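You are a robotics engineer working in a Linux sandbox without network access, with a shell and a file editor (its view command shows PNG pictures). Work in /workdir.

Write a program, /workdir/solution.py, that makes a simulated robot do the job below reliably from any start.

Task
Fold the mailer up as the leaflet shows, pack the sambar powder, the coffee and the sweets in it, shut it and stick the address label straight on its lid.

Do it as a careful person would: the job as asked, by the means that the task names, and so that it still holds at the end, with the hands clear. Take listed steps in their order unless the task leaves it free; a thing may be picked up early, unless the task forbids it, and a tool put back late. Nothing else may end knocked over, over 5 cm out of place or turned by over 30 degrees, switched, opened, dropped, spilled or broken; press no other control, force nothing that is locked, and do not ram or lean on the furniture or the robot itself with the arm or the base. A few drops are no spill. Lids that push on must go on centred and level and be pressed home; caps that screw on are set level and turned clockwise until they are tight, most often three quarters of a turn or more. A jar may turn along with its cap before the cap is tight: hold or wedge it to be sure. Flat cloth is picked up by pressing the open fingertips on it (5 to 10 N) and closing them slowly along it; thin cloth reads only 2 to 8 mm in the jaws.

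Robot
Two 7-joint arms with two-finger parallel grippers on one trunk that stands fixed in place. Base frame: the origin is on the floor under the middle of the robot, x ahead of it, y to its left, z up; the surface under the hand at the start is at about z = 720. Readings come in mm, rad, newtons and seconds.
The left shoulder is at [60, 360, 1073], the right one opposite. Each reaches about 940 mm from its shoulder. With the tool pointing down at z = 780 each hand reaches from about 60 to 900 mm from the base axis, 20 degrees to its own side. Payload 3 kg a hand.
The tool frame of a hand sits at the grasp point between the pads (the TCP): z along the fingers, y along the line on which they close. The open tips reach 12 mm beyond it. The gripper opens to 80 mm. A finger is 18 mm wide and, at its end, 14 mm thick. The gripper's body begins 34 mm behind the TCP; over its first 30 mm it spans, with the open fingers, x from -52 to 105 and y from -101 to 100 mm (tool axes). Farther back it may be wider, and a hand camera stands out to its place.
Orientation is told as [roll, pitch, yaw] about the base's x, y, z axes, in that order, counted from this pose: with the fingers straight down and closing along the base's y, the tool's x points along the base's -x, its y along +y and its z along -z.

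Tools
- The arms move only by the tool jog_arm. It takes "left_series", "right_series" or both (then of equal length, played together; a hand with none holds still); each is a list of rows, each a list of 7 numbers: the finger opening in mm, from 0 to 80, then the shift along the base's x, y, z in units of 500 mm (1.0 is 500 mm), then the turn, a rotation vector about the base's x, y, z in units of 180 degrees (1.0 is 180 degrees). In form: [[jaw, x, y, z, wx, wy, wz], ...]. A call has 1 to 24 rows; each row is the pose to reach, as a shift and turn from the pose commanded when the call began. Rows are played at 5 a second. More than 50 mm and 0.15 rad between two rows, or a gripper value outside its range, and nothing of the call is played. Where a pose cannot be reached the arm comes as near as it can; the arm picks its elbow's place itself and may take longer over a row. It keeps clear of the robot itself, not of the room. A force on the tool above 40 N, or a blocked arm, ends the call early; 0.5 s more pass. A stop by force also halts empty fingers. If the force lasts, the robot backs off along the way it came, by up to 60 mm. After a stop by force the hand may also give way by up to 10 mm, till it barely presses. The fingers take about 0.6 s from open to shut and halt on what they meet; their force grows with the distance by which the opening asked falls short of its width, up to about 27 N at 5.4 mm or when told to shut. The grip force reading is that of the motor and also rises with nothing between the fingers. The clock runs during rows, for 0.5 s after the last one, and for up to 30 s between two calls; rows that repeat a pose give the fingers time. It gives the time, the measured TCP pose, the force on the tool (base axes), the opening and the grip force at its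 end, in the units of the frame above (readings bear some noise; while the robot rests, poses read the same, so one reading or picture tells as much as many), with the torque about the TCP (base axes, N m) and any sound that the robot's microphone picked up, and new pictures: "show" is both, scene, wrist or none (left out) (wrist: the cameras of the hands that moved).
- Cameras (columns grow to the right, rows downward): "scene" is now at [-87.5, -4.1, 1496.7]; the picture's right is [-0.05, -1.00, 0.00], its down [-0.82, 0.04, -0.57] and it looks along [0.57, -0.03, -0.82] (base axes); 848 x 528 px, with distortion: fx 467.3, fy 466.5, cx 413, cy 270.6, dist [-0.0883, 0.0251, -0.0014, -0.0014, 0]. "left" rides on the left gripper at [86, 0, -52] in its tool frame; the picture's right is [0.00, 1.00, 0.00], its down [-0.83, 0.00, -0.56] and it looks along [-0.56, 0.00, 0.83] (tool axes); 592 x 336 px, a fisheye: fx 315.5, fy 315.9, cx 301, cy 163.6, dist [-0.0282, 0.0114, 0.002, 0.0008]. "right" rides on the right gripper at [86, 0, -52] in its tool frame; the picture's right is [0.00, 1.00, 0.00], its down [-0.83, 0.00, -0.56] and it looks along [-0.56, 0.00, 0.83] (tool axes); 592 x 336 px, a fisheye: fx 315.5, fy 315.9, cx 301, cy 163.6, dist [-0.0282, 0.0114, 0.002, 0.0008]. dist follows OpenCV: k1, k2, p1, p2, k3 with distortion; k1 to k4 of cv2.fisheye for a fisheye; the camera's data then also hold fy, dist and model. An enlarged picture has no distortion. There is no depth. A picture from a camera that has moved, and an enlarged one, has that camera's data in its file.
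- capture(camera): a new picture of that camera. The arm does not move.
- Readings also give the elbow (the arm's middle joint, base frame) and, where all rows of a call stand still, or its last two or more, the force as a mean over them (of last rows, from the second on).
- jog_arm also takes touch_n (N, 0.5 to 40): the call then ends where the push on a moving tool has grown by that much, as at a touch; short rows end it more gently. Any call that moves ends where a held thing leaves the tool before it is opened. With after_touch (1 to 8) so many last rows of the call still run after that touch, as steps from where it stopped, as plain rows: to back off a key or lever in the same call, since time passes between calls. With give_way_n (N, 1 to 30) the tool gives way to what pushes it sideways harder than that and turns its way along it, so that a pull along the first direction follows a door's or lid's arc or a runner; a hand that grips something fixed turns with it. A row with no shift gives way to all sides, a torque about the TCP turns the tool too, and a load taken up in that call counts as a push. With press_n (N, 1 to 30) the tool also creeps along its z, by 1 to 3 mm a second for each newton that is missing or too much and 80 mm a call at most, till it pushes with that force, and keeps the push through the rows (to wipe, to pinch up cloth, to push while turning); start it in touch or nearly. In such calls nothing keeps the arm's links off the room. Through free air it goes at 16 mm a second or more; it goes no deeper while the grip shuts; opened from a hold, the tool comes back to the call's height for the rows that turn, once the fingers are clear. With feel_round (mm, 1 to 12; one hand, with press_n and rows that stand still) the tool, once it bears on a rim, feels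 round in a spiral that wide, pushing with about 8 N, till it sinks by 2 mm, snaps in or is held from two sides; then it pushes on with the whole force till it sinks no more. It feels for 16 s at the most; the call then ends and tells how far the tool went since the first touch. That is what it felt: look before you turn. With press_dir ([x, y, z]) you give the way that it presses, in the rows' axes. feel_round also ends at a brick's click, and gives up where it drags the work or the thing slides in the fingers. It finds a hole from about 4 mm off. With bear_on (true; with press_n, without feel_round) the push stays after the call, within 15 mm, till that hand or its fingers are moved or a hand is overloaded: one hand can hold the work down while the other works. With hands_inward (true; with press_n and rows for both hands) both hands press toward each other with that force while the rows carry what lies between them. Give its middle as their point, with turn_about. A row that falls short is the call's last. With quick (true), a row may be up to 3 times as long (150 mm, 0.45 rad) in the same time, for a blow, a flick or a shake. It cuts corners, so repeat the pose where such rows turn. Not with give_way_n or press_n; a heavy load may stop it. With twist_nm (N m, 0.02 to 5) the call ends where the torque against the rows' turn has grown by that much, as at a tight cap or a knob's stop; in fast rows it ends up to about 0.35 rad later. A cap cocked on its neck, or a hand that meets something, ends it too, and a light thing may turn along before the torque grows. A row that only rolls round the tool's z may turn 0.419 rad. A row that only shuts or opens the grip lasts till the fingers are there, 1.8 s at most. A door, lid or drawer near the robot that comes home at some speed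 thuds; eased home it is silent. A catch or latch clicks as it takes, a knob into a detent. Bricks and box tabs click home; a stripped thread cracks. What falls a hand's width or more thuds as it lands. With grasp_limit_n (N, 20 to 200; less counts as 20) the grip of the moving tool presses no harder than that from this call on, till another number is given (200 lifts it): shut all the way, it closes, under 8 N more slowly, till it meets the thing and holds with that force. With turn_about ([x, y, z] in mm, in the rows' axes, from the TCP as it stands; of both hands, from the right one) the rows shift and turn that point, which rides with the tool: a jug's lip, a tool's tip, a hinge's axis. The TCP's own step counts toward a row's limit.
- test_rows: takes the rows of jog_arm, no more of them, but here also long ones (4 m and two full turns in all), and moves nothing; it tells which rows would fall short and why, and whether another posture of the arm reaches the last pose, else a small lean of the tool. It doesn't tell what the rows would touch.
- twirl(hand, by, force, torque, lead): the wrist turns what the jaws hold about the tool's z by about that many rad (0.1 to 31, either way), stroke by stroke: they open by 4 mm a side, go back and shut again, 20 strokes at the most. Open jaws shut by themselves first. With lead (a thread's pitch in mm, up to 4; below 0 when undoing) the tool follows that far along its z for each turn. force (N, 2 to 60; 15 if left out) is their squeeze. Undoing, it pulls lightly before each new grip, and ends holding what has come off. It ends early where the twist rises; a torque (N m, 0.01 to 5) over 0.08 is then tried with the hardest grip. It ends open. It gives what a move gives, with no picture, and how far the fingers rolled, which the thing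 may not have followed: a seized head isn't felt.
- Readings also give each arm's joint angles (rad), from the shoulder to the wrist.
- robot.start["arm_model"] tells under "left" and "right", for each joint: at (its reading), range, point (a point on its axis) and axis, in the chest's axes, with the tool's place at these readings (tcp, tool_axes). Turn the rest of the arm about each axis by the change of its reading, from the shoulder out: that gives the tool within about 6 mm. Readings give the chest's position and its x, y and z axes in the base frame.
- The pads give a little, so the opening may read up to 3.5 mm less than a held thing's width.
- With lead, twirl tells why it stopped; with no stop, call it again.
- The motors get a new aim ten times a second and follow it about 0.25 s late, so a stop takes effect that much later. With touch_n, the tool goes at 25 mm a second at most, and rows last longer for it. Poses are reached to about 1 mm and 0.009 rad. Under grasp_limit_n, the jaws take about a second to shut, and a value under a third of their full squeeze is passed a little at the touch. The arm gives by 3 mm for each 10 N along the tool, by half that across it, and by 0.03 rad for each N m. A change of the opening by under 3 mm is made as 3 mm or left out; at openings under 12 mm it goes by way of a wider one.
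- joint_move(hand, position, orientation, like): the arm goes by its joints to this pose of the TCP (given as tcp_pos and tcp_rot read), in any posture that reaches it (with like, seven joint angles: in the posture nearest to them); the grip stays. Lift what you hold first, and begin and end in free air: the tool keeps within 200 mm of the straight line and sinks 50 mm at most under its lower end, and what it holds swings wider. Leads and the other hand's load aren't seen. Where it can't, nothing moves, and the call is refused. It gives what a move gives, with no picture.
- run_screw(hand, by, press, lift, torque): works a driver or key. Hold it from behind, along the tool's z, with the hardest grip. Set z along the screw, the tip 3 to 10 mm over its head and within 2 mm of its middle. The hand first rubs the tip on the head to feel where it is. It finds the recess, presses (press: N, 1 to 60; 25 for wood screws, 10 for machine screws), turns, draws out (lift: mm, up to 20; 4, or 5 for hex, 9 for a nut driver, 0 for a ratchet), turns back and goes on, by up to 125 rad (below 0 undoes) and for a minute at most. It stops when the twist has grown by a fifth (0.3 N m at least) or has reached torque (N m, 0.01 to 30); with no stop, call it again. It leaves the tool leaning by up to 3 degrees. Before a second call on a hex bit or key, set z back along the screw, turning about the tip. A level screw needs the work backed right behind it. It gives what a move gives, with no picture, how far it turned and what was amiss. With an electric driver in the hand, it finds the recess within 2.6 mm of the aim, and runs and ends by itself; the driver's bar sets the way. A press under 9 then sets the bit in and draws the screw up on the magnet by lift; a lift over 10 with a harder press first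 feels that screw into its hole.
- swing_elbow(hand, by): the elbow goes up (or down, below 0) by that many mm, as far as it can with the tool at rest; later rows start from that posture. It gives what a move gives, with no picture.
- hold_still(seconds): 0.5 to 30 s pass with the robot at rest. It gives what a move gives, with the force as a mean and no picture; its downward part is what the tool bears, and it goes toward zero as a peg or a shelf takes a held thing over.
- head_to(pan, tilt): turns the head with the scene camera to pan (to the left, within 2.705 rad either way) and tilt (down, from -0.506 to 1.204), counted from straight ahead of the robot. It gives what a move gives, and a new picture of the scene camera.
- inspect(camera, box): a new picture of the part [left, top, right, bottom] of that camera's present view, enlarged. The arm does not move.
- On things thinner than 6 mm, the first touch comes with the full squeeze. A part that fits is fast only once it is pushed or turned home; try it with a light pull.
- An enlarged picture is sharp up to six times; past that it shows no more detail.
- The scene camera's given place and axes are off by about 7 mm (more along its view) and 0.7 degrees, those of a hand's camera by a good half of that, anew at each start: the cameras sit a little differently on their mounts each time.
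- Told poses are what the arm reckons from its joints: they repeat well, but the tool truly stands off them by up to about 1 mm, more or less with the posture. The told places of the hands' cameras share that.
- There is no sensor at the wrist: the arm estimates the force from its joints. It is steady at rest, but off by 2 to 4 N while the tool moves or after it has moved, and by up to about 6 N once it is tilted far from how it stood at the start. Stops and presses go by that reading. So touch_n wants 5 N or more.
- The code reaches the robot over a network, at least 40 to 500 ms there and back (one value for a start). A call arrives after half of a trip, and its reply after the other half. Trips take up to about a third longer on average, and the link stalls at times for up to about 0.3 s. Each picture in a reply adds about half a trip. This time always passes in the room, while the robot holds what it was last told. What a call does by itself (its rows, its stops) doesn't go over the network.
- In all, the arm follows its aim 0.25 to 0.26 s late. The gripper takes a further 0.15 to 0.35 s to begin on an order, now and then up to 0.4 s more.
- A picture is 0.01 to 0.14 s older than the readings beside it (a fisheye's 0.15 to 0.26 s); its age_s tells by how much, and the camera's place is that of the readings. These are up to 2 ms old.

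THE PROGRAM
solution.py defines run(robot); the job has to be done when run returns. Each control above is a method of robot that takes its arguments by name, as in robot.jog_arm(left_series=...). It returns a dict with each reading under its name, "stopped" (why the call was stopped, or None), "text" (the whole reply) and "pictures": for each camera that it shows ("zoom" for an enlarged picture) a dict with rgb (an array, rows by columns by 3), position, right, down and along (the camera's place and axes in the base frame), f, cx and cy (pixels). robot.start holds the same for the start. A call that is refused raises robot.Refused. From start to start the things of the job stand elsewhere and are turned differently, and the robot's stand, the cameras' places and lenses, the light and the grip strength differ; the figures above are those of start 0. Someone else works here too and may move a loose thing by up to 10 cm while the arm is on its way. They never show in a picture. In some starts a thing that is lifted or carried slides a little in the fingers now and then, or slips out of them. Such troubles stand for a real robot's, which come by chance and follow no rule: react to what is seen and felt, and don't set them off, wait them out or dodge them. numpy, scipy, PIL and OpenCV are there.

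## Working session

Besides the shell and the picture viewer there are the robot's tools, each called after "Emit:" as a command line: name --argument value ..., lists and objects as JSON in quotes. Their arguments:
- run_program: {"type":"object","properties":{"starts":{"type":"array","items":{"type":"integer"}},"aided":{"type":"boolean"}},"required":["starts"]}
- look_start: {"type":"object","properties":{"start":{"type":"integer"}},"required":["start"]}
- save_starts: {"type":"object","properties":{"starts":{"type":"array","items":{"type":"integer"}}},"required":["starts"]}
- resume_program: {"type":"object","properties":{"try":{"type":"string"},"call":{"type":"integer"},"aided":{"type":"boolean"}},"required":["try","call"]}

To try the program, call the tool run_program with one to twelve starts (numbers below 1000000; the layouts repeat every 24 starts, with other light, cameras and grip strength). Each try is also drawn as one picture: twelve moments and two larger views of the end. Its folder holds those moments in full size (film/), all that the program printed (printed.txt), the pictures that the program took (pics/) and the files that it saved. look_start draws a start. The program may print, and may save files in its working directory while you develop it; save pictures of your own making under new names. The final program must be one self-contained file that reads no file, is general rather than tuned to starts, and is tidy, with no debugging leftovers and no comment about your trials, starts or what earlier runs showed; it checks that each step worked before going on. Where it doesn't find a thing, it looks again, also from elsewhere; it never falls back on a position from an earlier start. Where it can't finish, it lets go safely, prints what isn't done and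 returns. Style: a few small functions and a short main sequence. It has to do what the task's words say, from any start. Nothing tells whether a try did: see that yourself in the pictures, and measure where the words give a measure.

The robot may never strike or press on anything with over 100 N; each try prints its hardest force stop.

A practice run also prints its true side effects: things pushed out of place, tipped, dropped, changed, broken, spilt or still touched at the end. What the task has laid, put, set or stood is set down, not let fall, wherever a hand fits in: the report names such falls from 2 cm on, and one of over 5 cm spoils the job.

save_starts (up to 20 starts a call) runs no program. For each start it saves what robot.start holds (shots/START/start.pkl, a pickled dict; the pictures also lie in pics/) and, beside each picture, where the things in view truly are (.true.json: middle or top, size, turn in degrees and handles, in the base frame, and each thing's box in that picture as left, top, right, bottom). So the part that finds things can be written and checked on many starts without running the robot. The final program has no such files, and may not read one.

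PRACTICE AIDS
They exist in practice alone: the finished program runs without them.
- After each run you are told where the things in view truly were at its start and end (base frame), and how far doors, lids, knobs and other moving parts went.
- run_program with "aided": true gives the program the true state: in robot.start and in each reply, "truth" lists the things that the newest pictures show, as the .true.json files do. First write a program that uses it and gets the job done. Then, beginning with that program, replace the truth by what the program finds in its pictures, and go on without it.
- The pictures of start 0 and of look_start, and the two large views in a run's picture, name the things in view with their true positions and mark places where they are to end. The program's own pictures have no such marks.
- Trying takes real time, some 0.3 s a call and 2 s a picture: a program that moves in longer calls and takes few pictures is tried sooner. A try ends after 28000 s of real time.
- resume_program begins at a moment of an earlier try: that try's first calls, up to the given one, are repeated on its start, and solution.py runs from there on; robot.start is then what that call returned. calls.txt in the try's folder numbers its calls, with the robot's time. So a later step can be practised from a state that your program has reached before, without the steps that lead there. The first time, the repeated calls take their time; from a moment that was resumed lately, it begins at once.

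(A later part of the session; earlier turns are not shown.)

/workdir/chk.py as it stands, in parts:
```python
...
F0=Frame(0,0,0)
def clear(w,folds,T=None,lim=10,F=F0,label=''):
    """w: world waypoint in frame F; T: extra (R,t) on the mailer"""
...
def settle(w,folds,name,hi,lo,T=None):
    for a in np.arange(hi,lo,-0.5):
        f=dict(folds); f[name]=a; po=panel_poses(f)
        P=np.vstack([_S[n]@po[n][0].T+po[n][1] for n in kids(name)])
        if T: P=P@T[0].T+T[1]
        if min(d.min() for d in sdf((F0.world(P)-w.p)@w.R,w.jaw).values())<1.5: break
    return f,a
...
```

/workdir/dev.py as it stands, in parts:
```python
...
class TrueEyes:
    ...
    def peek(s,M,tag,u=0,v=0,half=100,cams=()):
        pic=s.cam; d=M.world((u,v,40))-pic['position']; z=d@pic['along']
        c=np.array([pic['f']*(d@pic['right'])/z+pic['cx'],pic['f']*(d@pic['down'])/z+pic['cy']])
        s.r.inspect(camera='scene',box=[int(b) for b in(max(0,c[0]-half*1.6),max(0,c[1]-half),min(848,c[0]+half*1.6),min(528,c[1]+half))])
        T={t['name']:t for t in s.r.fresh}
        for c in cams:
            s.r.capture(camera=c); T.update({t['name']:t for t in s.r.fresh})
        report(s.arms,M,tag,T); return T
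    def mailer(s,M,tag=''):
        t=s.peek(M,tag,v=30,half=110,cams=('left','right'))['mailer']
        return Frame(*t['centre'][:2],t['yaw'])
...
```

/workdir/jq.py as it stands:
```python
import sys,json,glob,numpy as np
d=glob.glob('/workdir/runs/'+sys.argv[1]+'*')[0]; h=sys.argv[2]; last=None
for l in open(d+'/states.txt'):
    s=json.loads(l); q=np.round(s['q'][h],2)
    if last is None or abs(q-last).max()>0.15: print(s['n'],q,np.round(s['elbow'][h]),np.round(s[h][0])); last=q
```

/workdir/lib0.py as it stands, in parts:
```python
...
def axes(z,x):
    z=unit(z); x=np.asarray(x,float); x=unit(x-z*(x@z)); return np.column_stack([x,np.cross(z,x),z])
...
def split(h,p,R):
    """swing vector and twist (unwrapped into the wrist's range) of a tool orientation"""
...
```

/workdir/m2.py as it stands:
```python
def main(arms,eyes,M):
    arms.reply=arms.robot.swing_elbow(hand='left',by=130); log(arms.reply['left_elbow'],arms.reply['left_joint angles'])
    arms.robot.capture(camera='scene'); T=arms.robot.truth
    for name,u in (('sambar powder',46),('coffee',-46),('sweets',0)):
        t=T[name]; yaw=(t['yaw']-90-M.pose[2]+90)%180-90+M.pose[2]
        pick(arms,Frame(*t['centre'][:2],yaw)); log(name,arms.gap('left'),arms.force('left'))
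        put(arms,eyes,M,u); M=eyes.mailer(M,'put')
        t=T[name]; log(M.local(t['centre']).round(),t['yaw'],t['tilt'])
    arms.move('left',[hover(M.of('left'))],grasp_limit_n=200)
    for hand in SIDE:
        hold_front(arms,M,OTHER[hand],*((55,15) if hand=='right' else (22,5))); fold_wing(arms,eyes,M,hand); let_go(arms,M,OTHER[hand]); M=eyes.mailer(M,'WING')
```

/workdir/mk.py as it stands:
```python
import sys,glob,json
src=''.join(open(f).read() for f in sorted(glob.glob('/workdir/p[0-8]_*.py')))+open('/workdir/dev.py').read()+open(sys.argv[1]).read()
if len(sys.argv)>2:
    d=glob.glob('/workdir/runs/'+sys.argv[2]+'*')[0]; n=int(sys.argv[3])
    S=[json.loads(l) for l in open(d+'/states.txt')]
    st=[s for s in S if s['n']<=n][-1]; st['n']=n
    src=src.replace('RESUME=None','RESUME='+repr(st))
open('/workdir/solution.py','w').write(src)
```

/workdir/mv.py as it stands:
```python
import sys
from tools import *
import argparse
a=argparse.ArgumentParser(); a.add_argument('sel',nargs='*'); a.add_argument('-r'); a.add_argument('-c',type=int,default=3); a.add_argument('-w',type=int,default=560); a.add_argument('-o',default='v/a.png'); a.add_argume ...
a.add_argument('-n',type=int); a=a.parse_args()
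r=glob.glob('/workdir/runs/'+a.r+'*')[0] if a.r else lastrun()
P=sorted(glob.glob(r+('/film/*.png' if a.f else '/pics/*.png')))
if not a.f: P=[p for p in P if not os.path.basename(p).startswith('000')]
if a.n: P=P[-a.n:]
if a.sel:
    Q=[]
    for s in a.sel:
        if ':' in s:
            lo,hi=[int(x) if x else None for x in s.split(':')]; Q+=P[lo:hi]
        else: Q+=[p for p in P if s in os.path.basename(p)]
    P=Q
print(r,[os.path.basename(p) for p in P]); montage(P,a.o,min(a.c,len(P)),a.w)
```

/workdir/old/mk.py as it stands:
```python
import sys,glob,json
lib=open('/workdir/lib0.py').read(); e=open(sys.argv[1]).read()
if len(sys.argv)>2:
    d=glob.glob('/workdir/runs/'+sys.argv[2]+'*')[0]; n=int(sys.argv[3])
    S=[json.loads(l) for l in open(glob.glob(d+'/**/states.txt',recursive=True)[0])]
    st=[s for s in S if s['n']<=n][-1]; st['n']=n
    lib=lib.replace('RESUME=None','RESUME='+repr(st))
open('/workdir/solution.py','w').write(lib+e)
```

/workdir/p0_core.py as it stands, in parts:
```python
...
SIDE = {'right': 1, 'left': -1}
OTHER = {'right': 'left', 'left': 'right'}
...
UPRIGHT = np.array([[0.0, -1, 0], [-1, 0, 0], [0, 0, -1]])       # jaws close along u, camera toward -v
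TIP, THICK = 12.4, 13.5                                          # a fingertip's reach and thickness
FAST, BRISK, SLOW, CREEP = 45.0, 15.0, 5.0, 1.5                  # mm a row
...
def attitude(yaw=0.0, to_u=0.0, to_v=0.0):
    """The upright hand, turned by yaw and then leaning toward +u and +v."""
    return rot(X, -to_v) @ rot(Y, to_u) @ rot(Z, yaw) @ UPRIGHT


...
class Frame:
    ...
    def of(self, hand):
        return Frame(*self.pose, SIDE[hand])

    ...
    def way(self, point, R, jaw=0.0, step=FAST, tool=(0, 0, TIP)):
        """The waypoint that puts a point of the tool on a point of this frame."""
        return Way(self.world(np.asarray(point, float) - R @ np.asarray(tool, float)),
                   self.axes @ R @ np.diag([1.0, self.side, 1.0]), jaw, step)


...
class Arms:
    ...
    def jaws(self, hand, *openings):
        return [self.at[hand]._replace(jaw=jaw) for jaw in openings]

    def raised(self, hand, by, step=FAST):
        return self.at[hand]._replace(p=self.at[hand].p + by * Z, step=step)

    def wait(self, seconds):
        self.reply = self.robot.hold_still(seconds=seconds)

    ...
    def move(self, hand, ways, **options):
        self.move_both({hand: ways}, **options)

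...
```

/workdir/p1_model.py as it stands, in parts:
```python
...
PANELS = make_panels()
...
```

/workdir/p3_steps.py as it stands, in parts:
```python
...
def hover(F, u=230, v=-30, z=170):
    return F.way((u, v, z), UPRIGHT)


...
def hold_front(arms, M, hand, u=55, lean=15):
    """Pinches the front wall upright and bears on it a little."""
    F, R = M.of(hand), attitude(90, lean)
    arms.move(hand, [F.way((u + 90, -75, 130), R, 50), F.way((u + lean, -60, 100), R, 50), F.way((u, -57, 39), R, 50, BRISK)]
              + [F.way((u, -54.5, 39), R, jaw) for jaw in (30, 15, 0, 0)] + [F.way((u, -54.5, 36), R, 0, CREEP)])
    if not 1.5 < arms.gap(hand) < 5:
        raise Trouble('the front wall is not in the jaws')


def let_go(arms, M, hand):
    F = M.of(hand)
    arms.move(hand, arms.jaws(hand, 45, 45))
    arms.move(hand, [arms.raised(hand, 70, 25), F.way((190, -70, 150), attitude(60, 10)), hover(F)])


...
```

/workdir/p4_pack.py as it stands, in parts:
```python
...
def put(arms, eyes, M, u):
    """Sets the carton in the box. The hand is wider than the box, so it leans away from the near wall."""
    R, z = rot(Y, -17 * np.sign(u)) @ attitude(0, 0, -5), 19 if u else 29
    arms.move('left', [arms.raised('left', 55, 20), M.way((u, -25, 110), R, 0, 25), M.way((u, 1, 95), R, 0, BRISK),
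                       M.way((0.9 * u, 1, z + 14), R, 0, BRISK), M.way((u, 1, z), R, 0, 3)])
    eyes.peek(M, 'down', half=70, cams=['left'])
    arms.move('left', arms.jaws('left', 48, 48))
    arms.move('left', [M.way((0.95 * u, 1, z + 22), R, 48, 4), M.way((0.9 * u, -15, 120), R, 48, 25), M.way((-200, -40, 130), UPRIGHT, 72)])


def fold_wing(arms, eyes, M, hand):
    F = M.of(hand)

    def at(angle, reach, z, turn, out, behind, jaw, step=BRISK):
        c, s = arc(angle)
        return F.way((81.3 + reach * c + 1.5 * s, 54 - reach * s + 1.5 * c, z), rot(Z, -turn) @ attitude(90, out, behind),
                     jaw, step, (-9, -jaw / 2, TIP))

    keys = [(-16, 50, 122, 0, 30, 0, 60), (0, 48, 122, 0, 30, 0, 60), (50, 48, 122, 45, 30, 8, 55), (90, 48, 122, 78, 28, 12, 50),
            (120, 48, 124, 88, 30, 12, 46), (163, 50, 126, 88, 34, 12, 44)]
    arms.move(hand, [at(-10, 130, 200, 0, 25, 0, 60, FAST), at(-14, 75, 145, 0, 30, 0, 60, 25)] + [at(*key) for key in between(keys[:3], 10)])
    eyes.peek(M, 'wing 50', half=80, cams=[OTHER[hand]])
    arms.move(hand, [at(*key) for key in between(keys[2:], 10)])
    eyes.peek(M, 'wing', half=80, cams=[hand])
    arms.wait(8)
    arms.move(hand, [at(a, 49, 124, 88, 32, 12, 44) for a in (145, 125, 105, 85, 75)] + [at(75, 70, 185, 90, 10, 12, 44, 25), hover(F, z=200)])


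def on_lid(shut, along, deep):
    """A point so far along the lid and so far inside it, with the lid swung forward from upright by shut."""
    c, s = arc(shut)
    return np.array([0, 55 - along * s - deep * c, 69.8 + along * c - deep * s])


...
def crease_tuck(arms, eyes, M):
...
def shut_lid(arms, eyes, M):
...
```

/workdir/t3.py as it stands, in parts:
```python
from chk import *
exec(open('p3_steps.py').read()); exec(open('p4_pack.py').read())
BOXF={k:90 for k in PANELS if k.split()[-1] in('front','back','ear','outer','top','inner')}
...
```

Emit:
resume_program --try "058_start5" --call 206 --aided true

```text
start 5: the program ran to its end; ended at 394 s after 23 calls; force stops 1, the hardest at 60 N; side effects: parcel left dust is still touched; parcel coffee is still touched; picture: runs/059_start5/film.png
truly, at the start (base frame, mm): mailer middle [489.0, -22.0, 721.0], turned -83.0 degrees; sambar powder middle [494.0, 397.0, 738.0], turned -135.0 degrees; mailer inside top [493.0, -22.0, 723.0], turned -83.0 degrees; coffee middle [558.0, 342.0, 738.0], turned -131.0 degrees; sweets middle [623.0, 287.0, 738.0], turned -127.0 degrees; address label middle [505.0, -467.0, 795.0], turned -46.0 degrees; mailer left inner wall middle [464.0, 179.0, 721.0], turned to 0.0 degrees (shut 90.0, open 0.0); mailer left wall top middle [468.0, 142.0, 721.0], turned to 0.0 degrees (shut 90.0, open 0.0); parcel goods board middle [558.0, 342.0, 724.0], turned -131.0 degrees; mailer left outer wall middle [473.0, 105.0, 721.0], turned to -0.0 degrees (shut 90.0, open 0.0); mailer left front ear middle [389.0, 80.0, 721.0], turned to -0.0 degrees (shut 90.0, open 0.0); mailer left back ear middle [561.0, 102.0, 721.0], turned to 0.0 degrees (shut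 90.0, open 0.0); mailer right lid wing middle [677.0, -107.0, 721.0], turned to 0.0 degrees (shut 90.0, open 0.0); mailer right back ear middle [590.0, -124.0, 721.0], turned to 0.0 degrees (shut 90.0, open 0.0); mailer right inner wall middle [515.0, -224.0, 721.0], turned to 0.0 degrees (shut 90.0, open 0.0); mailer right wall top middle [510.0, -187.0, 721.0], turned to 0.0 degrees (shut 90.0, open 0.0)
truly, at the end (base frame, mm): mailer middle [388.0, -175.0, 722.0], turned -69.0 degrees; sambar powder middle [405.0, -218.0, 732.0], turned -159.0 degrees; mailer inside top [392.0, -174.0, 723.0], turned -69.0 degrees; coffee middle [470.0, -52.0, 798.0], turned 179.0 degrees; sweets middle [623.0, 287.0, 738.0], turned -127.0 degrees; address label middle [505.0, -467.0, 795.0], turned -46.0 degrees; mailer left lid wing middle [399.0, -56.0, 843.0], turned to 0.1 degrees (shut 90.0, open 0.0); mailer right lid wing middle [476.0, -256.0, 843.0], turned to 0.0 degrees (shut 90.0, open 0.0); mailer left back ear middle [384.0, -80.0, 754.0], turned to 89.5 degrees (shut 90.0, open 0.0); mailer lid middle [437.0, -156.0, 843.0], turned to 1.0 degrees (shut 90.0, open 0.0); mailer back wall middle [439.0, -156.0, 756.0], turned to 90.3 degrees (shut 90.0, open 0.0); mailer left wall top middle [356.0, -91.0, 791.0], turned to 89.4 degrees (shut 90.0, open 0.0); mailer right wall top middle [421.0, -259.0, 791.0], turned to 88.8 degrees (shut 90.0, open 0.0); mailer left inner wall middle [357.0, -95.0, 757.0], turned to 90.0 degrees (shut 90.0, open 0.0); mailer left outer wall middle [355.0, -88.0, 756.0], turned to 89.6 degrees (shut 90.0, open 0.0); mailer right outer wall middle [422.0, -262.0, 756.0], turned to 89.6 degrees (shut 90.0, open 0.0)
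truly, parts that move: mailer left inner wall turns from 90 (shut) to 0 (open) degrees: 0 at the start, 0 to 108.2 on the way, 90 at the end; mailer left wall top turns from 90 (shut) to 0 (open) degrees: 0 at the start, 0 to 98.1 on the way, 89.4 at the end; mailer left outer wall turns from 90 (shut) to 0 (open) degrees: -0 at the start, -0 to 90.4 on the way, 89.6 at the end; mailer left front ear turns from 90 (shut) to 0 (open) degrees: -0 at the start, -0 to 151.1 on the way, 89.5 at the end; mailer left back ear turns from 90 (shut) to 0 (open) degrees: 0 at the start, -7.9 to 155.9 on the way, 89.5 at the end; mailer right lid wing turns from 90 (shut) to 0 (open) degrees: 0 at the start, 0 to 0 on the way, 0 at the end; mailer right back ear turns from 90 (shut) to 0 (open) degrees: 0 at the start, 0 to 89.5 on the way, 89.5 at the end; mailer right inner wall turns from 90 (shut) to 0 (open) degrees: 0 at the start, 0 to 90.5 on the way, 90.5 at the end
```

```bash
cd /workdir && ./lg; python3 mv.py -w 420 -c 4; python3 jq.py 059 left
```

```text
== 059_start5
[219.0, 494.0, 1325.0] [-1.107, 0.644, 1.557, 2.531, -0.923, 0.848, 1.168]
sambar powder 43.5 [-0.3  0.2 -1.8]
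[216] down t=373 |l F(1 1 -2) g43.5 |r F(0 1 -2) g0.0 | BW=89 FW=90 LFE=90 LIW=90 RBE=90 RFE=90 RIW=90 ROW=90 RWT=89 M(470 -88 721 -90)
[221] put t=379 |l F(-0 1 -1) g72.2 |r F(0 -1 -3) g0.0 | LBE=90 LFE=90 LIW=90 LOW=90 LWT=90 RFE=90 ROW=90 RWT=89 M(470 -89 721 -90)
[48.  1. 12.] -179.0 0
coffee 43.5 [ 1.  -0.6 -3. ]
  [226] STOP stopped in row 4 (left hand): the force on the tool passed its limit at 60 N (the readings are from after the 
TROUBLE stopped in row 4 (left hand): the force on the tool passed its limit at 60 N (the readings are from 
[229] end t=393 |l F(-1 -1 10) g43.5 |r F(2 -1 -2) g0.0 | BW=90 LBE=90 LIW=90 LOW=90 LWT=89 ROW=90 RWT=89 M(388 -175 722 -69)
/workdir/runs/059_start5 ['250_right.png', '251_scene.png', '253_scene.png', '259_zoom.png', '260_left.png', '264_zoom.png', '265_left.png', '266_right.png', '272_zoom.png', '273_left.png', '274_right.png']
206 [-1.09  1.17  1.6   2.48 -1.29  1.27  1.36] [ 268.  578. 1199.] [440. 143. 902.]
208 [-1.11  0.64  1.56  2.53 -0.92  0.85  1.17] [ 219.  494. 1325.] [440. 143. 902.]
210 [-1.13  0.72  0.84  2.44 -1.45  0.55  1.74] [ 223.  558. 1275.] [493. 396. 750.]
213 [-0.23  0.93  1.07  2.08 -1.26  0.61  1.68] [ 347.  353. 1229.] [ 446. -106.  842.]
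214 [-0.05  1.12  0.88  1.88 -1.39  0.54  1.66] [ 370.  312. 1163.] [ 470. -130.  751.]
218 [-0.89  0.7   1.37  2.5  -1.06  0.8   1.31] [ 259.  476. 1305.] [430. 112. 862.]
222 [-0.91  0.8   0.84  2.26 -1.31  0.64  1.8 ] [ 271.  532. 1253.] [557. 341. 750.]
225 [-0.08  0.92  1.04  1.9  -1.09  1.22  1.46] [ 342.  310. 1230.] [470. -48. 814.]
```

View /workdir/v/a.png

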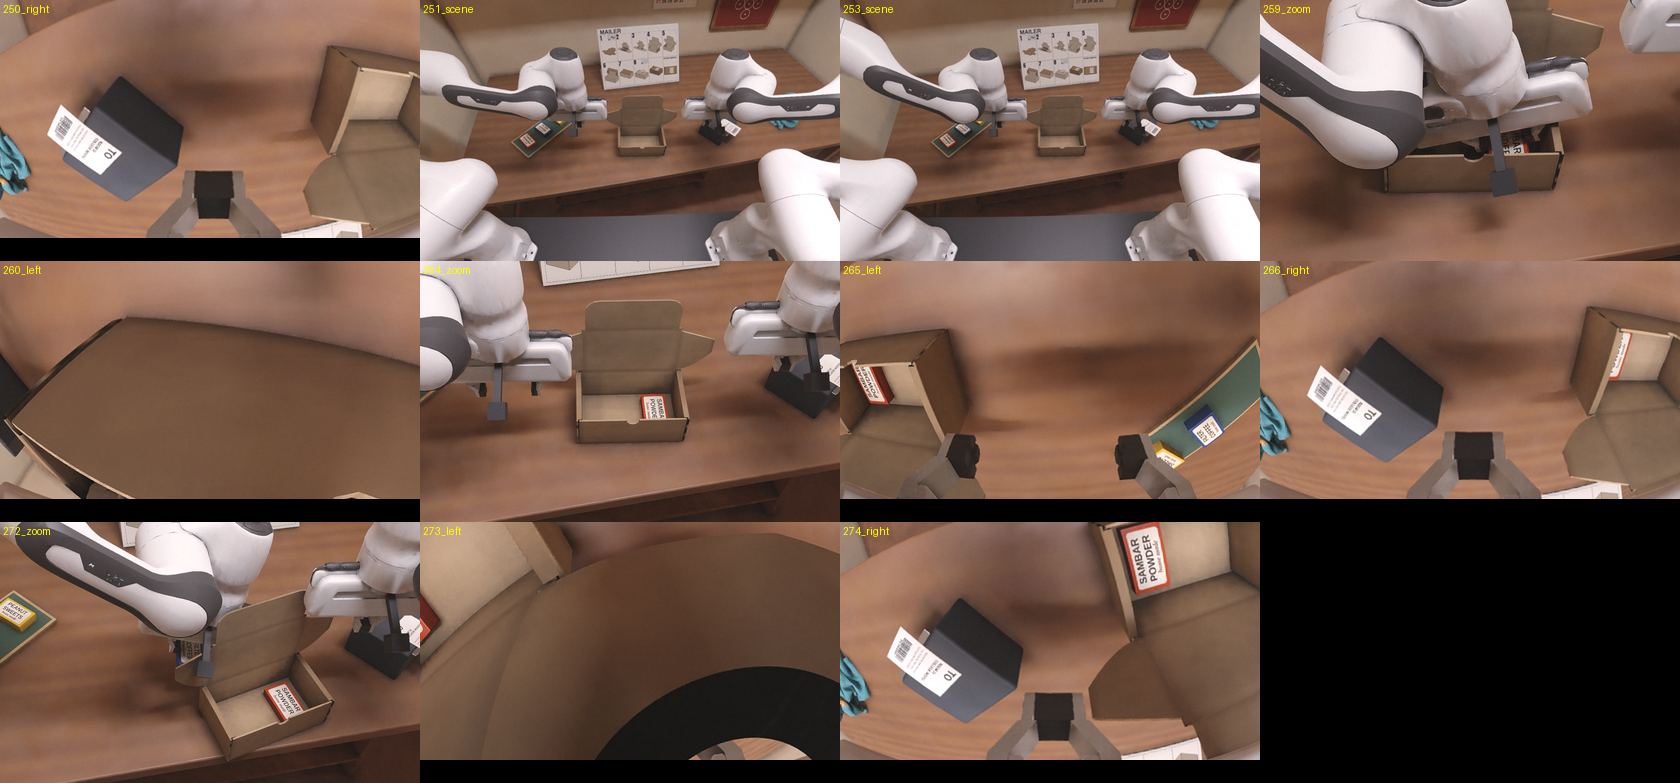

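```bash
cd /workdir && python3 - <<'E'
s=open('p4_pack.py').read()
s=s.replace("[arms.raised('left', 55, 20), M.way((u, -25, 110), R, 0, 25),","[arms.raised('left', 55, 20), M.way((-280, -30, 110), attitude(0, 0, -5), 0, 25), M.way((u, -25, 110), R, 0, 25),")
s=s.replace("M.way((-200, -40, 130), UPRIGHT, 72)","M.way((-280, -30, 130), UPRIGHT, 72)")
open('p4_pack.py','w').write(s)
s=open('m2.py').read()
s=s.replace("for name,u in (('sambar powder',46),('coffee',-46),('sweets',0)):","arms.move('left',[M.way((-280, -30, 130), UPRIGHT, 72)])\n    for name,u in (('coffee',-46),('sweets',0)):")
open('m2.py','w').write(s)
E
python3 mk.py m2.py 059 221 && python3 fake.py 2>&1 | tail -2
```

```text
[280] WING t=112 |l F(0 0 0) g2.7 |r F(0 0 0) g2.7 |  M(489 -22 721 -83)
```

Emit:
resume_program --try "059_start5" --call 221 --aided true

```text
start 5: the program ran to its end; ended at 447 s after 38 calls; force stops 0; side effects: parcel front is still touched; parcel right dust is still touched; picture: runs/060_start5/film.png
truly, at the start (base frame, mm): mailer middle [489.0, -22.0, 721.0], turned -83.0 degrees; sambar powder middle [494.0, 397.0, 738.0], turned -135.0 degrees; mailer inside top [493.0, -22.0, 723.0], turned -83.0 degrees; coffee middle [558.0, 342.0, 738.0], turned -131.0 degrees; sweets middle [623.0, 287.0, 738.0], turned -127.0 degrees; address label middle [505.0, -467.0, 795.0], turned -46.0 degrees; mailer left inner wall middle [464.0, 179.0, 721.0], turned to 0.0 degrees (shut 90.0, open 0.0); mailer left wall top middle [468.0, 142.0, 721.0], turned to 0.0 degrees (shut 90.0, open 0.0); parcel goods board middle [558.0, 342.0, 724.0], turned -131.0 degrees; mailer left outer wall middle [473.0, 105.0, 721.0], turned to -0.0 degrees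 (shut 90.0, open 0.0); mailer left front ear middle [389.0, 80.0, 721.0], turned to -0.0 degrees (shut 90.0, open 0.0); mailer left back ear middle [561.0, 102.0, 721.0], turned to 0.0 degrees (shut 90.0, open 0.0); mailer right lid wing middle [677.0, -107.0, 721.0], turned to 0.0 degrees (shut 90.0, open 0.0); mailer right back ear middle [590.0, -124.0, 721.0], turned to 0.0 degrees (shut 90.0, open 0.0); mailer right inner wall middle [515.0, -224.0, 721.0], turned to 0.0 degrees (shut 90.0, open 0.0); mailer right wall top middle [510.0, -187.0, 721.0], turned to 0.0 degrees (shut 90.0, open 0.0)
truly, at the end (base frame, mm): mailer middle [470.0, -88.0, 722.0], turned -89.0 degrees; sambar powder middle [471.0, -136.0, 733.0], turned -178.0 degrees; mailer inside top [474.0, -88.0, 724.0], turned -89.0 degrees; coffee middle [472.0, -40.0, 732.0], turned -178.0 degrees; sweets middle [471.0, -89.0, 733.0], turned -179.0 degrees; address label middle [505.0, -467.0, 795.0], turned -46.0 degrees; mailer right lid wing middle [502.0, -155.0, 844.0], turned to 122.5 degrees (shut 90.0, open 0.0); mailer front wall middle [416.0, -88.0, 757.0], turned to 90.4 degrees (shut 90.0, open 0.0); mailer left inner wall middle [469.0, -1.0, 757.0], turned to 89.9 degrees (shut 90.0, open 0.0); mailer left wall top middle [469.0, 3.0, 791.0], turned to 89.5 degrees (shut 90.0, open 0.0); mailer left outer wall middle [469.0, 6.0, 756.0], turned to 89.6 degrees (shut 90.0, open 0.0); mailer lid middle [523.0, -86.0, 844.0], turned to -0.0 degrees (shut 90.0, open 0.0); mailer right wall top middle [471.0, -178.0, 792.0], turned to 88.9 degrees (shut 90.0, open 0.0); mailer tuck flap middle [521.0, -86.0, 927.0], turned to 1.3 degrees (shut 90.0, open 0.0); mailer right inner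 wall middle [471.0, -174.0, 758.0], turned to 90.5 degrees (shut 90.0, open 0.0); mailer right outer wall middle [471.0, -181.0, 758.0], turned to 89.6 degrees (shut 90.0, open 0.0)
truly, parts that move: mailer left inner wall turns from 90 (shut) to 0 (open) degrees: 0 at the start, 0 to 89.9 on the way, 89.9 at the end; mailer left wall top turns from 90 (shut) to 0 (open) degrees: 0 at the start, 0 to 89.5 on the way, 89.5 at the end; mailer left outer wall turns from 90 (shut) to 0 (open) degrees: -0 at the start, -0 to 89.6 on the way, 89.6 at the end; mailer left front ear turns from 90 (shut) to 0 (open) degrees: -0 at the start, -0 to 89.5 on the way, 89.5 at the end; mailer left back ear turns from 90 (shut) to 0 (open) degrees: 0 at the start, 0 to 89.5 on the way, 89.5 at the end; mailer right lid wing turns from 90 (shut) to 0 (open) degrees: 0 at the start, 0 to 122.5 on the way, 122.5 at the end; mailer right back ear turns from 90 (shut) to 0 (open) degrees: 0 at the start, 0 to 89.5 on the way, 89.5 at the end; mailer right inner wall turns from 90 (shut) to 0 (open) degrees: 0 at the start, 0 to 90.5 on the way, 90.5 at the end
```

```bash
cd /workdir && ./lg; python3 mv.py zoom -w 420 -c 4; python3 jq.py 060 left
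```

```text
== 060_start5
  [223] || left SHORT: row 1
[193.9, 354.0, 1370.9] [-0.524, 0.234, 1.051, 2.566, -0.438, 0.499, 0.906]
coffee 43.5 [ 0.3  0.2 -2.1]
[232] down t=398 |l F(1 0 -1) g43.5 |r F(3 -2 -1) g0.0 | BW=89 FW=90 LBE=90 LFE=90 LIW=90 LOW=90 LWT=90 RIW=90 M(470 -89 721 -90)
[237] put t=404 |l F(0 1 -1) g72.4 |r F(3 -2 -2) g0.0 | LFE=90 LOW=90 LWT=90 RBE=90 RFE=90 RIW=90 ROW=90 RWT=89 M(470 -89 721 -90)
[-48.   2.  12.] -179.0 0
sweets 43.5 [ 0.8 -0.5 -1.6]
[244] down t=420 |l F(1 1 -2) g43.5 |r F(2 -3 -2) g0.0 | BW=89 FW=90 LFE=90 LIW=90 LOW=90 LWT=90 RBE=90 RFE=90 RIW=90 ROW=90 RWT=89 M(470 -89 721 -90)
[249] put t=426 |l F(1 2 -0) g71.6 |r F(2 -2 -1) g0.0 | LFE=90 LOW=90 LWT=90 RBE=90 RFE=90 RIW=90 ROW=90 RWT=89 M(470 -89 721 -90)
[ 1.  1. 12.] -180.0 0
[255] wing 50 t=443 |l F(-1 1 6) g2.7 |r F(2 1 0) g54.7 q5=-1.9 q6=0.7 | FW=91 LBE=90 LIW=90 LOW=90 LWT=90 RFE=90 RIW=90 RLW=48 ROW=90 RWT=89 M(468 -90 722 -90)
  [256] || right SHORT: row 9 (row 9: the arm would meet the other arm; short by 4.0 mm and 0.0 rad)
TROUBLE a pose is out of reach
[259] end t=446 |l F(-5 3 5) g2.7 |r F(9 -3 2) g46.2 q5=-2.2 q6=1.1 | FW=90 LBE=90 LIW=90 LOW=90 LWT=90 RIW=90 RLW=122 ROW=90 RWT=89 M(470 -88 722 -89 tilt 1)
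/workdir/runs/060_start5 ['278_zoom.png', '283_zoom.png', '291_zoom.png', '296_zoom.png', '303_zoom.png', '306_zoom.png']
221 [-0.88  0.7   1.37  2.5  -1.05  0.81  1.31] [ 259.  475. 1305.] [430. 112. 862.]
223 [-0.52  0.23  1.05  2.57 -0.44  0.5   0.91] [ 194.  354. 1371.] [430. 112. 862.]
225 [-0.79  0.11  1.17  2.68 -0.24  0.43  0.59] [ 160.  354. 1384.] [440. 191. 862.]
226 [-0.41  0.57  0.35  2.32 -0.85  0.32  1.55] [ 288.  428. 1297.] [557. 341. 750.]
229 [ 0.18  0.69  0.72  1.93 -0.84  1.04  1.38] [ 296.  262. 1277.] [470. -47. 827.]
230 [ 0.24  0.84  0.63  1.87 -0.95  0.96  1.45] [ 321.  245. 1233.] [470. -47. 751.]
234 [-0.8   0.12  1.17  2.67 -0.26  0.44  0.6 ] [ 162.  356. 1383.] [440. 191. 862.]
238 [-0.29  0.69  0.38  2.09 -0.75  0.46  1.62] [ 317.  405. 1269.] [622. 286. 750.]
241 [ 0.11  0.63  0.77  2.06 -0.79  0.7   1.41] [ 286.  277. 1293.] [444. -89. 842.]
242 [ 0.23  0.82  0.6   1.94 -0.92  0.62  1.45] [ 319.  252. 1240.] [470. -89. 761.]
246 [-0.86  0.13  1.22  2.67 -0.29  0.44  0.62] [ 165.  363. 1382.] [440. 191. 862.]
250 [-0.86 -0.12  1.41  2.6   0.21  0.57  0.37] [ 107.  289. 1388.] [440. 141. 902.]
251 [ 0.12  0.64  0.55  2.33 -0.69  0.15 -0.34] [ 298.  289. 1285.] [416. -31. 768.]
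```

View /workdir/v/a.png

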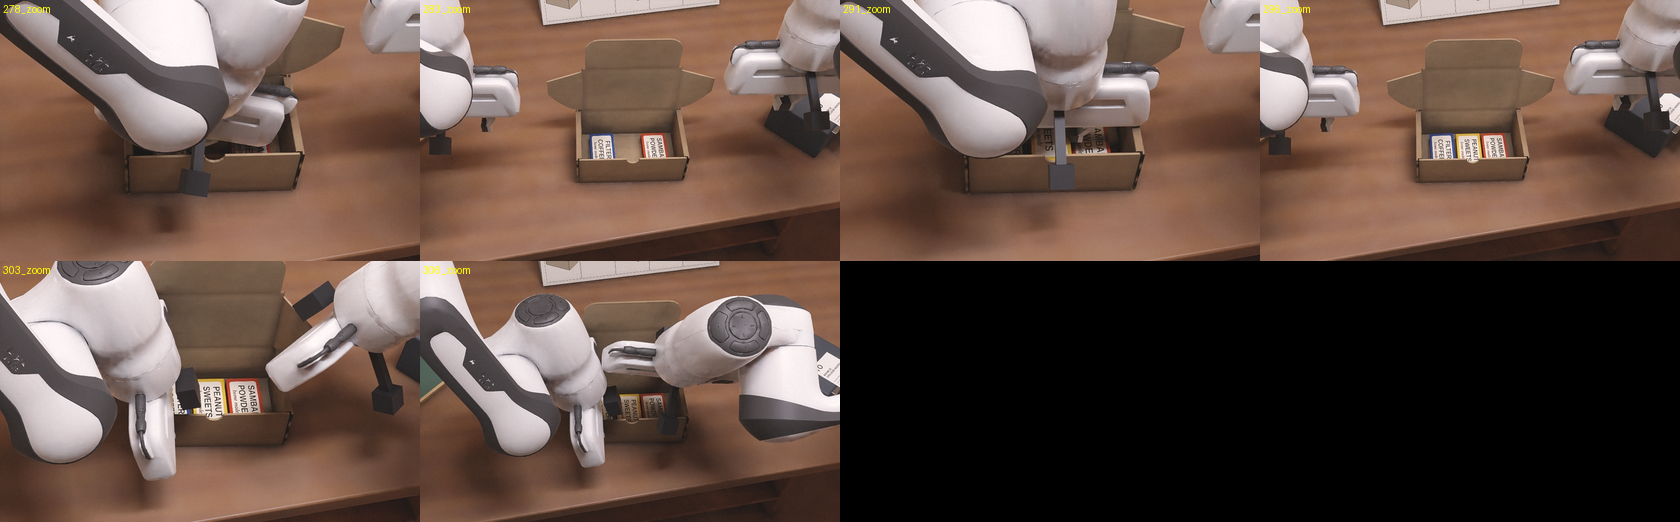

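```bash
cd /workdir && python3 - <<'E'
s=open('p4_pack.py').read()
a=s.index('def fold_wing'); b=s.index('def on_lid')
s=s[:a]+'''def fold_wing(arms, eyes, M, hand):
    """Pushes the wing round with one finger and squeezes it against the lid, which the other finger backs."""
    F = M.of(hand)

    def at(u, v, jaw=36, z=130, step=10):
        return F.way((u, v, z), attitude(90, 75), jaw, step, (0, jaw / 2, TIP))

    arms.move(hand, [F.way((230, 40, 200), attitude(90, 40), 36), at(175, 82, z=150, step=FAST), at(122, 82, step=20),
                     at(122, 45), at(108, 29), at(90, 26), at(49, 26)])
    eyes.peek(M, 'wing in', half=80, cams=[hand])
    arms.move(hand, [at(49, 56.5 - jaw, jaw) for jaw in (30, 24, 19, 16, 16)])
    eyes.peek(M, 'wing', half=80, cams=[hand])
    arms.wait(6)
    arms.move(hand, [at(49, 33, 24), at(49, 26), at(110, 26), at(170, 20, z=160, step=FAST), hover(F, z=200)])


'''+s[b:]
open('p4_pack.py','w').write(s)
open('m2.py','w').write('''def main(arms,eyes,M):
    arms.move('left',[hover(M.of('left'))],grasp_limit_n=200)
    for hand in SIDE:
        hold_front(arms,M,OTHER[hand],22,5); fold_wing(arms,eyes,M,hand); let_go(arms,M,OTHER[hand]); M=eyes.mailer(M,'WING')
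''')
s=open('p3_steps.py').read()
s=s.replace("arms.move(hand, [F.way((u + 90, -75, 130), R, 50), F.way((u + lean, -60, 100), R, 50),","arms.move(hand, [F.way((190, -125, 130), R, 50), F.way((u + lean, -125, 100), R, 50), F.way((u + lean, -60, 85), R, 50, 25),")
s=s.replace("[arms.raised(hand, 70, 25), F.way((190, -70, 150), attitude(60, 10)), hover(F)]","[up, up._replace(p=up.p - 70 * F.axes[:, 1]), F.way((190, -125, 130), attitude(90, 10)), hover(F)]").replace("    arms.move(hand, arms.jaws(hand, 45, 45))\n    arms.move(hand, [up","    arms.move(hand, arms.jaws(hand, 45, 45))\n    up = arms.raised(hand, 50, 25)\n    arms.move(hand, [up")
open('p3_steps.py','w').write(s)
E
cat > t3.py <<'E'
from chk import *
exec(open('p3_steps.py').read()); exec(open('p4_pack.py').read())
BOXF={k:90 for k in PANELS if k.split()[-1] in('front','back','ear','outer','top','inner')}
F=F0
def at(u, v, jaw=36, z=130, step=10):
        return F.way((u, v, z), attitude(90, 75), jaw, step, (0, jaw / 2, TIP))
if __name__=='__main__':
  print(attitude(90,75).round(2))
  for k,a in [((122,82),0),((122,45),29),((108,29),54),((90,26),78),((49,26),140),((49,40.5,16),160)]:
    print(settle(at(*k),BOXF,'right wing',min(a+25,172),-5)[1]); clear(at(*k),{**BOXF,'right wing':a},label=str(k),lim=15)
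E
python3 t3.py 2>&1 | tail -20
```

```text
[[ 0.26 -0.   -0.97]
 [-0.   -1.    0.  ]
 [-0.97  0.   -0.26]]
-4.5
(122, 82) zmin 42 umax(z<80) 244 | fin-Rwing 5
32.0
(122, 45) zmin 42 umax(z<80) 244 | fin-Rwing -2
59.0
(108, 29) zmin 42 umax(z<80) 230 | fin-Rwing -3
83.0
(90, 26) zmin 42 umax(z<80) 212 | fin-Rwing -2, fout-lid 9, fout-Rwing 9
142.5
(49, 26) zmin 42 umax(z<80) 171 | fin-Rwing -2, palm-lid 6, palm-Rwing 6, fout-lid 6, fout-Rwing 6, block-tuck 11, block-lid 13, palm-tuck 14, block-Rwing 14
160.5
(49, 40.5, 16) zmin 42 umax(z<80) 171 | fin-Rwing -0, fout-lid 1, fout-Rwing 1, palm-lid 6, palm-Rwing 6, block-tuck 11, fin-lid 12, block-lid 13, palm-tuck 14, block-Rwing 14
```

```bash
cd /workdir && sed -i 's/attitude(90, 75), jaw, step, (0, jaw \/ 2, TIP)/attitude(-90, 75), jaw, step, (0, -jaw \/ 2, TIP)/' t3.py p4_pack.py && sed -i 's/F.way((230, 40, 200), attitude(90, 40), 36)/F.way((260, 20, 200), attitude(-90, 40), 36)/; s/at(170, 20, z=160, step=FAST), hover(F, z=200)/at(170, 10, z=160, step=FAST), hover(F, 270)/' p4_pack.py && python3 t3.py 2>&1 | tail -20; python3 mk.py m2.py 060 249 && python3 fake.py 2>&1 | tail -2
```

```text
[[ 0.26 -0.   -0.97]
 [-0.   -1.    0.  ]
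 [-0.97  0.   -0.26]]
-4.5
(122, 82) zmin 95 umax(z<80) 0 | fout-Rwing 5
32.0
(122, 45) zmin 95 umax(z<80) 0 | fout-Rwing -2
59.0
(108, 29) zmin 95 umax(z<80) 0 | fout-Rwing -3
83.0
(90, 26) zmin 95 umax(z<80) 0 | fout-Rwing -2, fin-lid 9, fin-Rwing 9
142.5
(49, 26) zmin 95 umax(z<80) 0 | fout-Rwing -2, palm-lid 6, palm-Rwing 6, fin-lid 6, fin-Rwing 6, cam-tuck 11, palm-tuck 14
160.5
(49, 40.5, 16) zmin 95 umax(z<80) 0 | fout-Rwing -0, fin-lid 1, fin-Rwing 1, palm-lid 6, palm-Rwing 6, cam-tuck 11, fout-lid 12, palm-tuck 14
[284] WING t=73 |l F(0 0 0) g2.7 |r F(0 0 0) g2.7 |  M(489 -22 721 -83)
```

Emit:
resume_program --try "060_start5" --call 249 --aided true

```text
start 5: the program ran to its end; ended at 512 s after 36 calls; force stops 0; side effects: none; picture: runs/061_start5/film.png
truly, at the start (base frame, mm): mailer middle [489.0, -22.0, 721.0], turned -83.0 degrees; sambar powder middle [494.0, 397.0, 738.0], turned -135.0 degrees; mailer inside top [493.0, -22.0, 723.0], turned -83.0 degrees; coffee middle [558.0, 342.0, 738.0], turned -131.0 degrees; sweets middle [623.0, 287.0, 738.0], turned -127.0 degrees; address label middle [505.0, -467.0, 795.0], turned -46.0 degrees; mailer left inner wall middle [464.0, 179.0, 721.0], turned to 0.0 degrees (shut 90.0, open 0.0); mailer left wall top middle [468.0, 142.0, 721.0], turned to 0.0 degrees (shut 90.0, open 0.0); parcel goods board middle [558.0, 342.0, 724.0], turned -131.0 degrees; mailer left outer wall middle [473.0, 105.0, 721.0], turned to -0.0 degrees (shut 90.0, open 0.0); mailer left front ear middle [389.0, 80.0, 721.0], turned to -0.0 degrees (shut 90.0, open 0.0); mailer left back ear middle [561.0, 102.0, 721.0], turned to 0.0 degrees (shut 90.0, open 0.0); mailer right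 lid wing middle [677.0, -107.0, 721.0], turned to 0.0 degrees (shut 90.0, open 0.0); mailer right back ear middle [590.0, -124.0, 721.0], turned to 0.0 degrees (shut 90.0, open 0.0); mailer right inner wall middle [515.0, -224.0, 721.0], turned to 0.0 degrees (shut 90.0, open 0.0); mailer right wall top middle [510.0, -187.0, 721.0], turned to 0.0 degrees (shut 90.0, open 0.0)
truly, at the end (base frame, mm): mailer middle [468.0, -89.0, 721.0], turned -90.0 degrees; sambar powder middle [469.0, -137.0, 732.0], turned -179.0 degrees; mailer inside top [472.0, -89.0, 723.0], turned -90.0 degrees; coffee middle [470.0, -41.0, 732.0], turned -179.0 degrees; sweets middle [469.0, -90.0, 732.0], turned -180.0 degrees; address label middle [505.0, -467.0, 795.0], turned -46.0 degrees; mailer right lid wing middle [498.0, -170.0, 843.0], turned to 93.4 degrees (shut 90.0, open 0.0); mailer right wall top middle [468.0, -179.0, 791.0], turned to 88.8 degrees (shut 90.0, open 0.0); mailer right outer wall middle [468.0, -182.0, 756.0], turned to 89.6 degrees (shut 90.0, open 0.0); mailer right front ear middle [438.0, -179.0, 754.0], turned to 89.5 degrees (shut 90.0, open 0.0); mailer right inner wall middle [468.0, -175.0, 757.0], turned to 90.6 degrees (shut 90.0, open 0.0); mailer left lid wing middle [499.0, -9.0, 843.0], turned to 93.7 degrees (shut 90.0, open 0.0); label feeder middle [534.0, -439.0, 757.0], turned -46.0 degrees; mailer right back ear middle [498.0, -179.0, 755.0], turned to 89.5 degrees (shut 90.0, open 0.0); mailer left wall top middle [468.0, 1.0, 791.0], turned to 89.4 degrees (shut 90.0, open 0.0); mailer left outer wall middle [468.0, 5.0, 756.0], turned to 89.6 degrees (shut 90.0, open 0.0)
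truly, parts that move: mailer left inner wall turns from 90 (shut) to 0 (open) degrees: 0 at the start, 0 to 90 on the way, 90 at the end; mailer left wall top turns from 90 (shut) to 0 (open) degrees: 0 at the start, 0 to 89.5 on the way, 89.4 at the end; mailer left outer wall turns from 90 (shut) to 0 (open) degrees: -0 at the start, -0 to 89.6 on the way, 89.6 at the end; mailer left front ear turns from 90 (shut) to 0 (open) degrees: -0 at the start, -0 to 89.5 on the way, 89.5 at the end; mailer left back ear turns from 90 (shut) to 0 (open) degrees: 0 at the start, 0 to 89.5 on the way, 89.5 at the end; mailer right lid wing turns from 90 (shut) to 0 (open) degrees: 0 at the start, 0 to 159.2 on the way, 93.4 at the end; mailer right back ear turns from 90 (shut) to 0 (open) degrees: 0 at the start, 0 to 89.5 on the way, 89.5 at the end; mailer right inner wall turns from 90 (shut) to 0 (open) degrees: 0 at the start, 0 to 90.6 on the way, 90.6 at the end
```

```bash
cd /workdir && ./lg; python3 mv.py -w 420 -c 4
```

```text
== 061_start5
[257] wing in t=444 |l F(-1 2 4) g2.7 |r F(4 1 -1) g36.6 | FW=90 LIW=90 LOW=90 LWT=90 RBE=90 RIW=90 RLW=140 RWT=89 M(470 -88 721 -90)
[260] wing t=446 |l F(-2 1 4) g2.7 |r F(2 0 -2) g16.5 | FW=90 LBE=90 LIW=90 LOW=90 LWT=90 RBE=90 RLW=159 RWT=89 M(469 -88 722 -90)
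[268] WING t=468 |l F(0 -0 -2) g0.0 |r F(1 -0 -1) g0.0 | LBE=90 LFE=90 LIW=90 LOW=90 LWT=90 RLW=94 ROW=90 RWT=89 M(469 -89 721 -90)
[274] wing in t=486 |l F(1 3 0) g36.2 |r F(2 -1 8) g2.7 | FW=90 LBE=90 LLW=141 LWT=89 RFE=90 RIW=91 ROW=90 RWT=89 M(468 -89 721 -90)
[277] wing t=489 |l F(2 4 1) g14.3 |r F(3 -2 9) g2.7 | FW=90 LBE=90 LLW=160 LWT=89 RFE=90 RIW=91 ROW=90 RWT=89 M(468 -89 721 -90)
[285] WING t=511 |l F(-0 1 -2) g0.0 |r F(2 -2 0) g0.0 | LLW=94 LOW=90 LWT=89 RBE=90 RFE=90 RIW=91 RLW=93 ROW=90 RWT=89 M(468 -89 721 -90)
/workdir/runs/061_start5 ['300_right.png', '301_scene.png', '307_zoom.png', '308_right.png', '310_zoom.png', '311_right.png', '318_zoom.png', '319_left.png', '320_right.png', '326_zoom.png', '327_left.png', '329_zoom.png', '330_left.png', '337_zoom.png', '338_left.png', '339_right.png']
```

View /workdir/v/a.png

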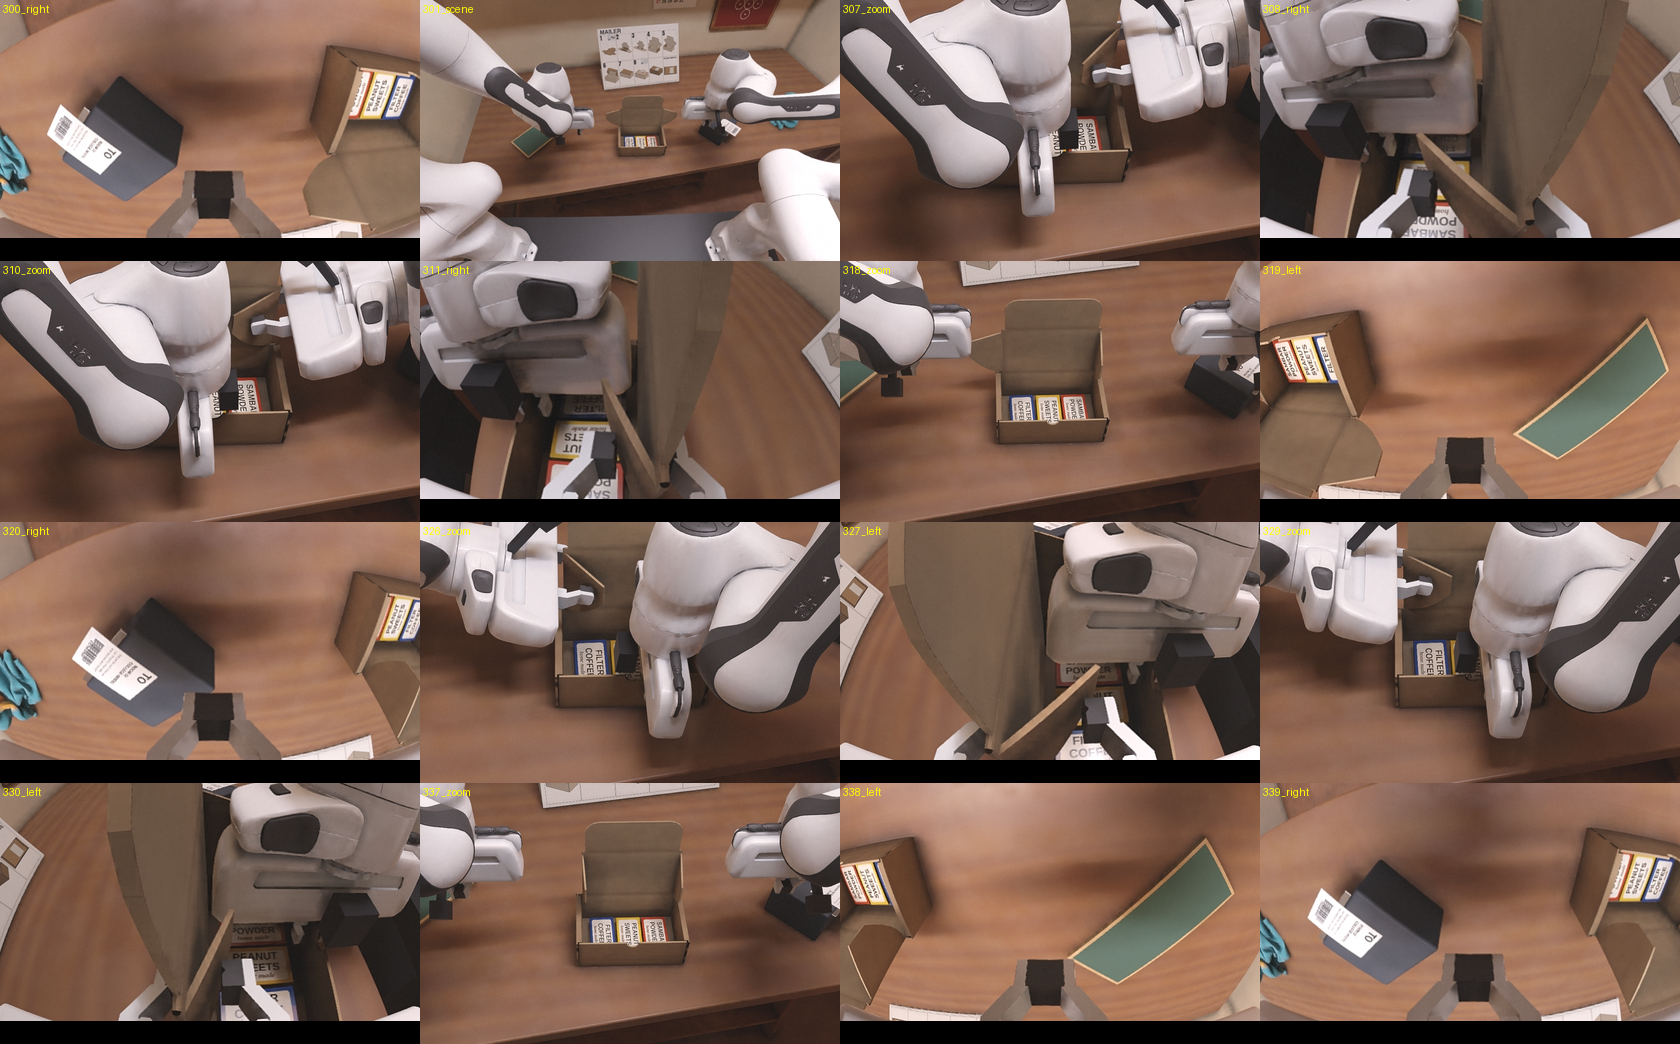

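```bash
cd /workdir && cat > m2.py <<'E'
def main(arms,eyes,M):
    L=M.of('left')
    arms.move('left',[L.way((250,0,130),attitude(-90,60),80)])
    crease_tuck(arms,eyes,M); M=eyes.mailer(M,'TUCK')
    shut_lid(arms,eyes,M); M=eyes.mailer(M,'SHUT')
E
python3 mk.py m2.py 061 285 && python3 fake.py 2>&1 | tail -2
```

```text
[326] SHUT t=60 |l F(0 0 0) g80.0 |r F(0 0 0) g2.7 |  M(489 -22 721 -83)
```

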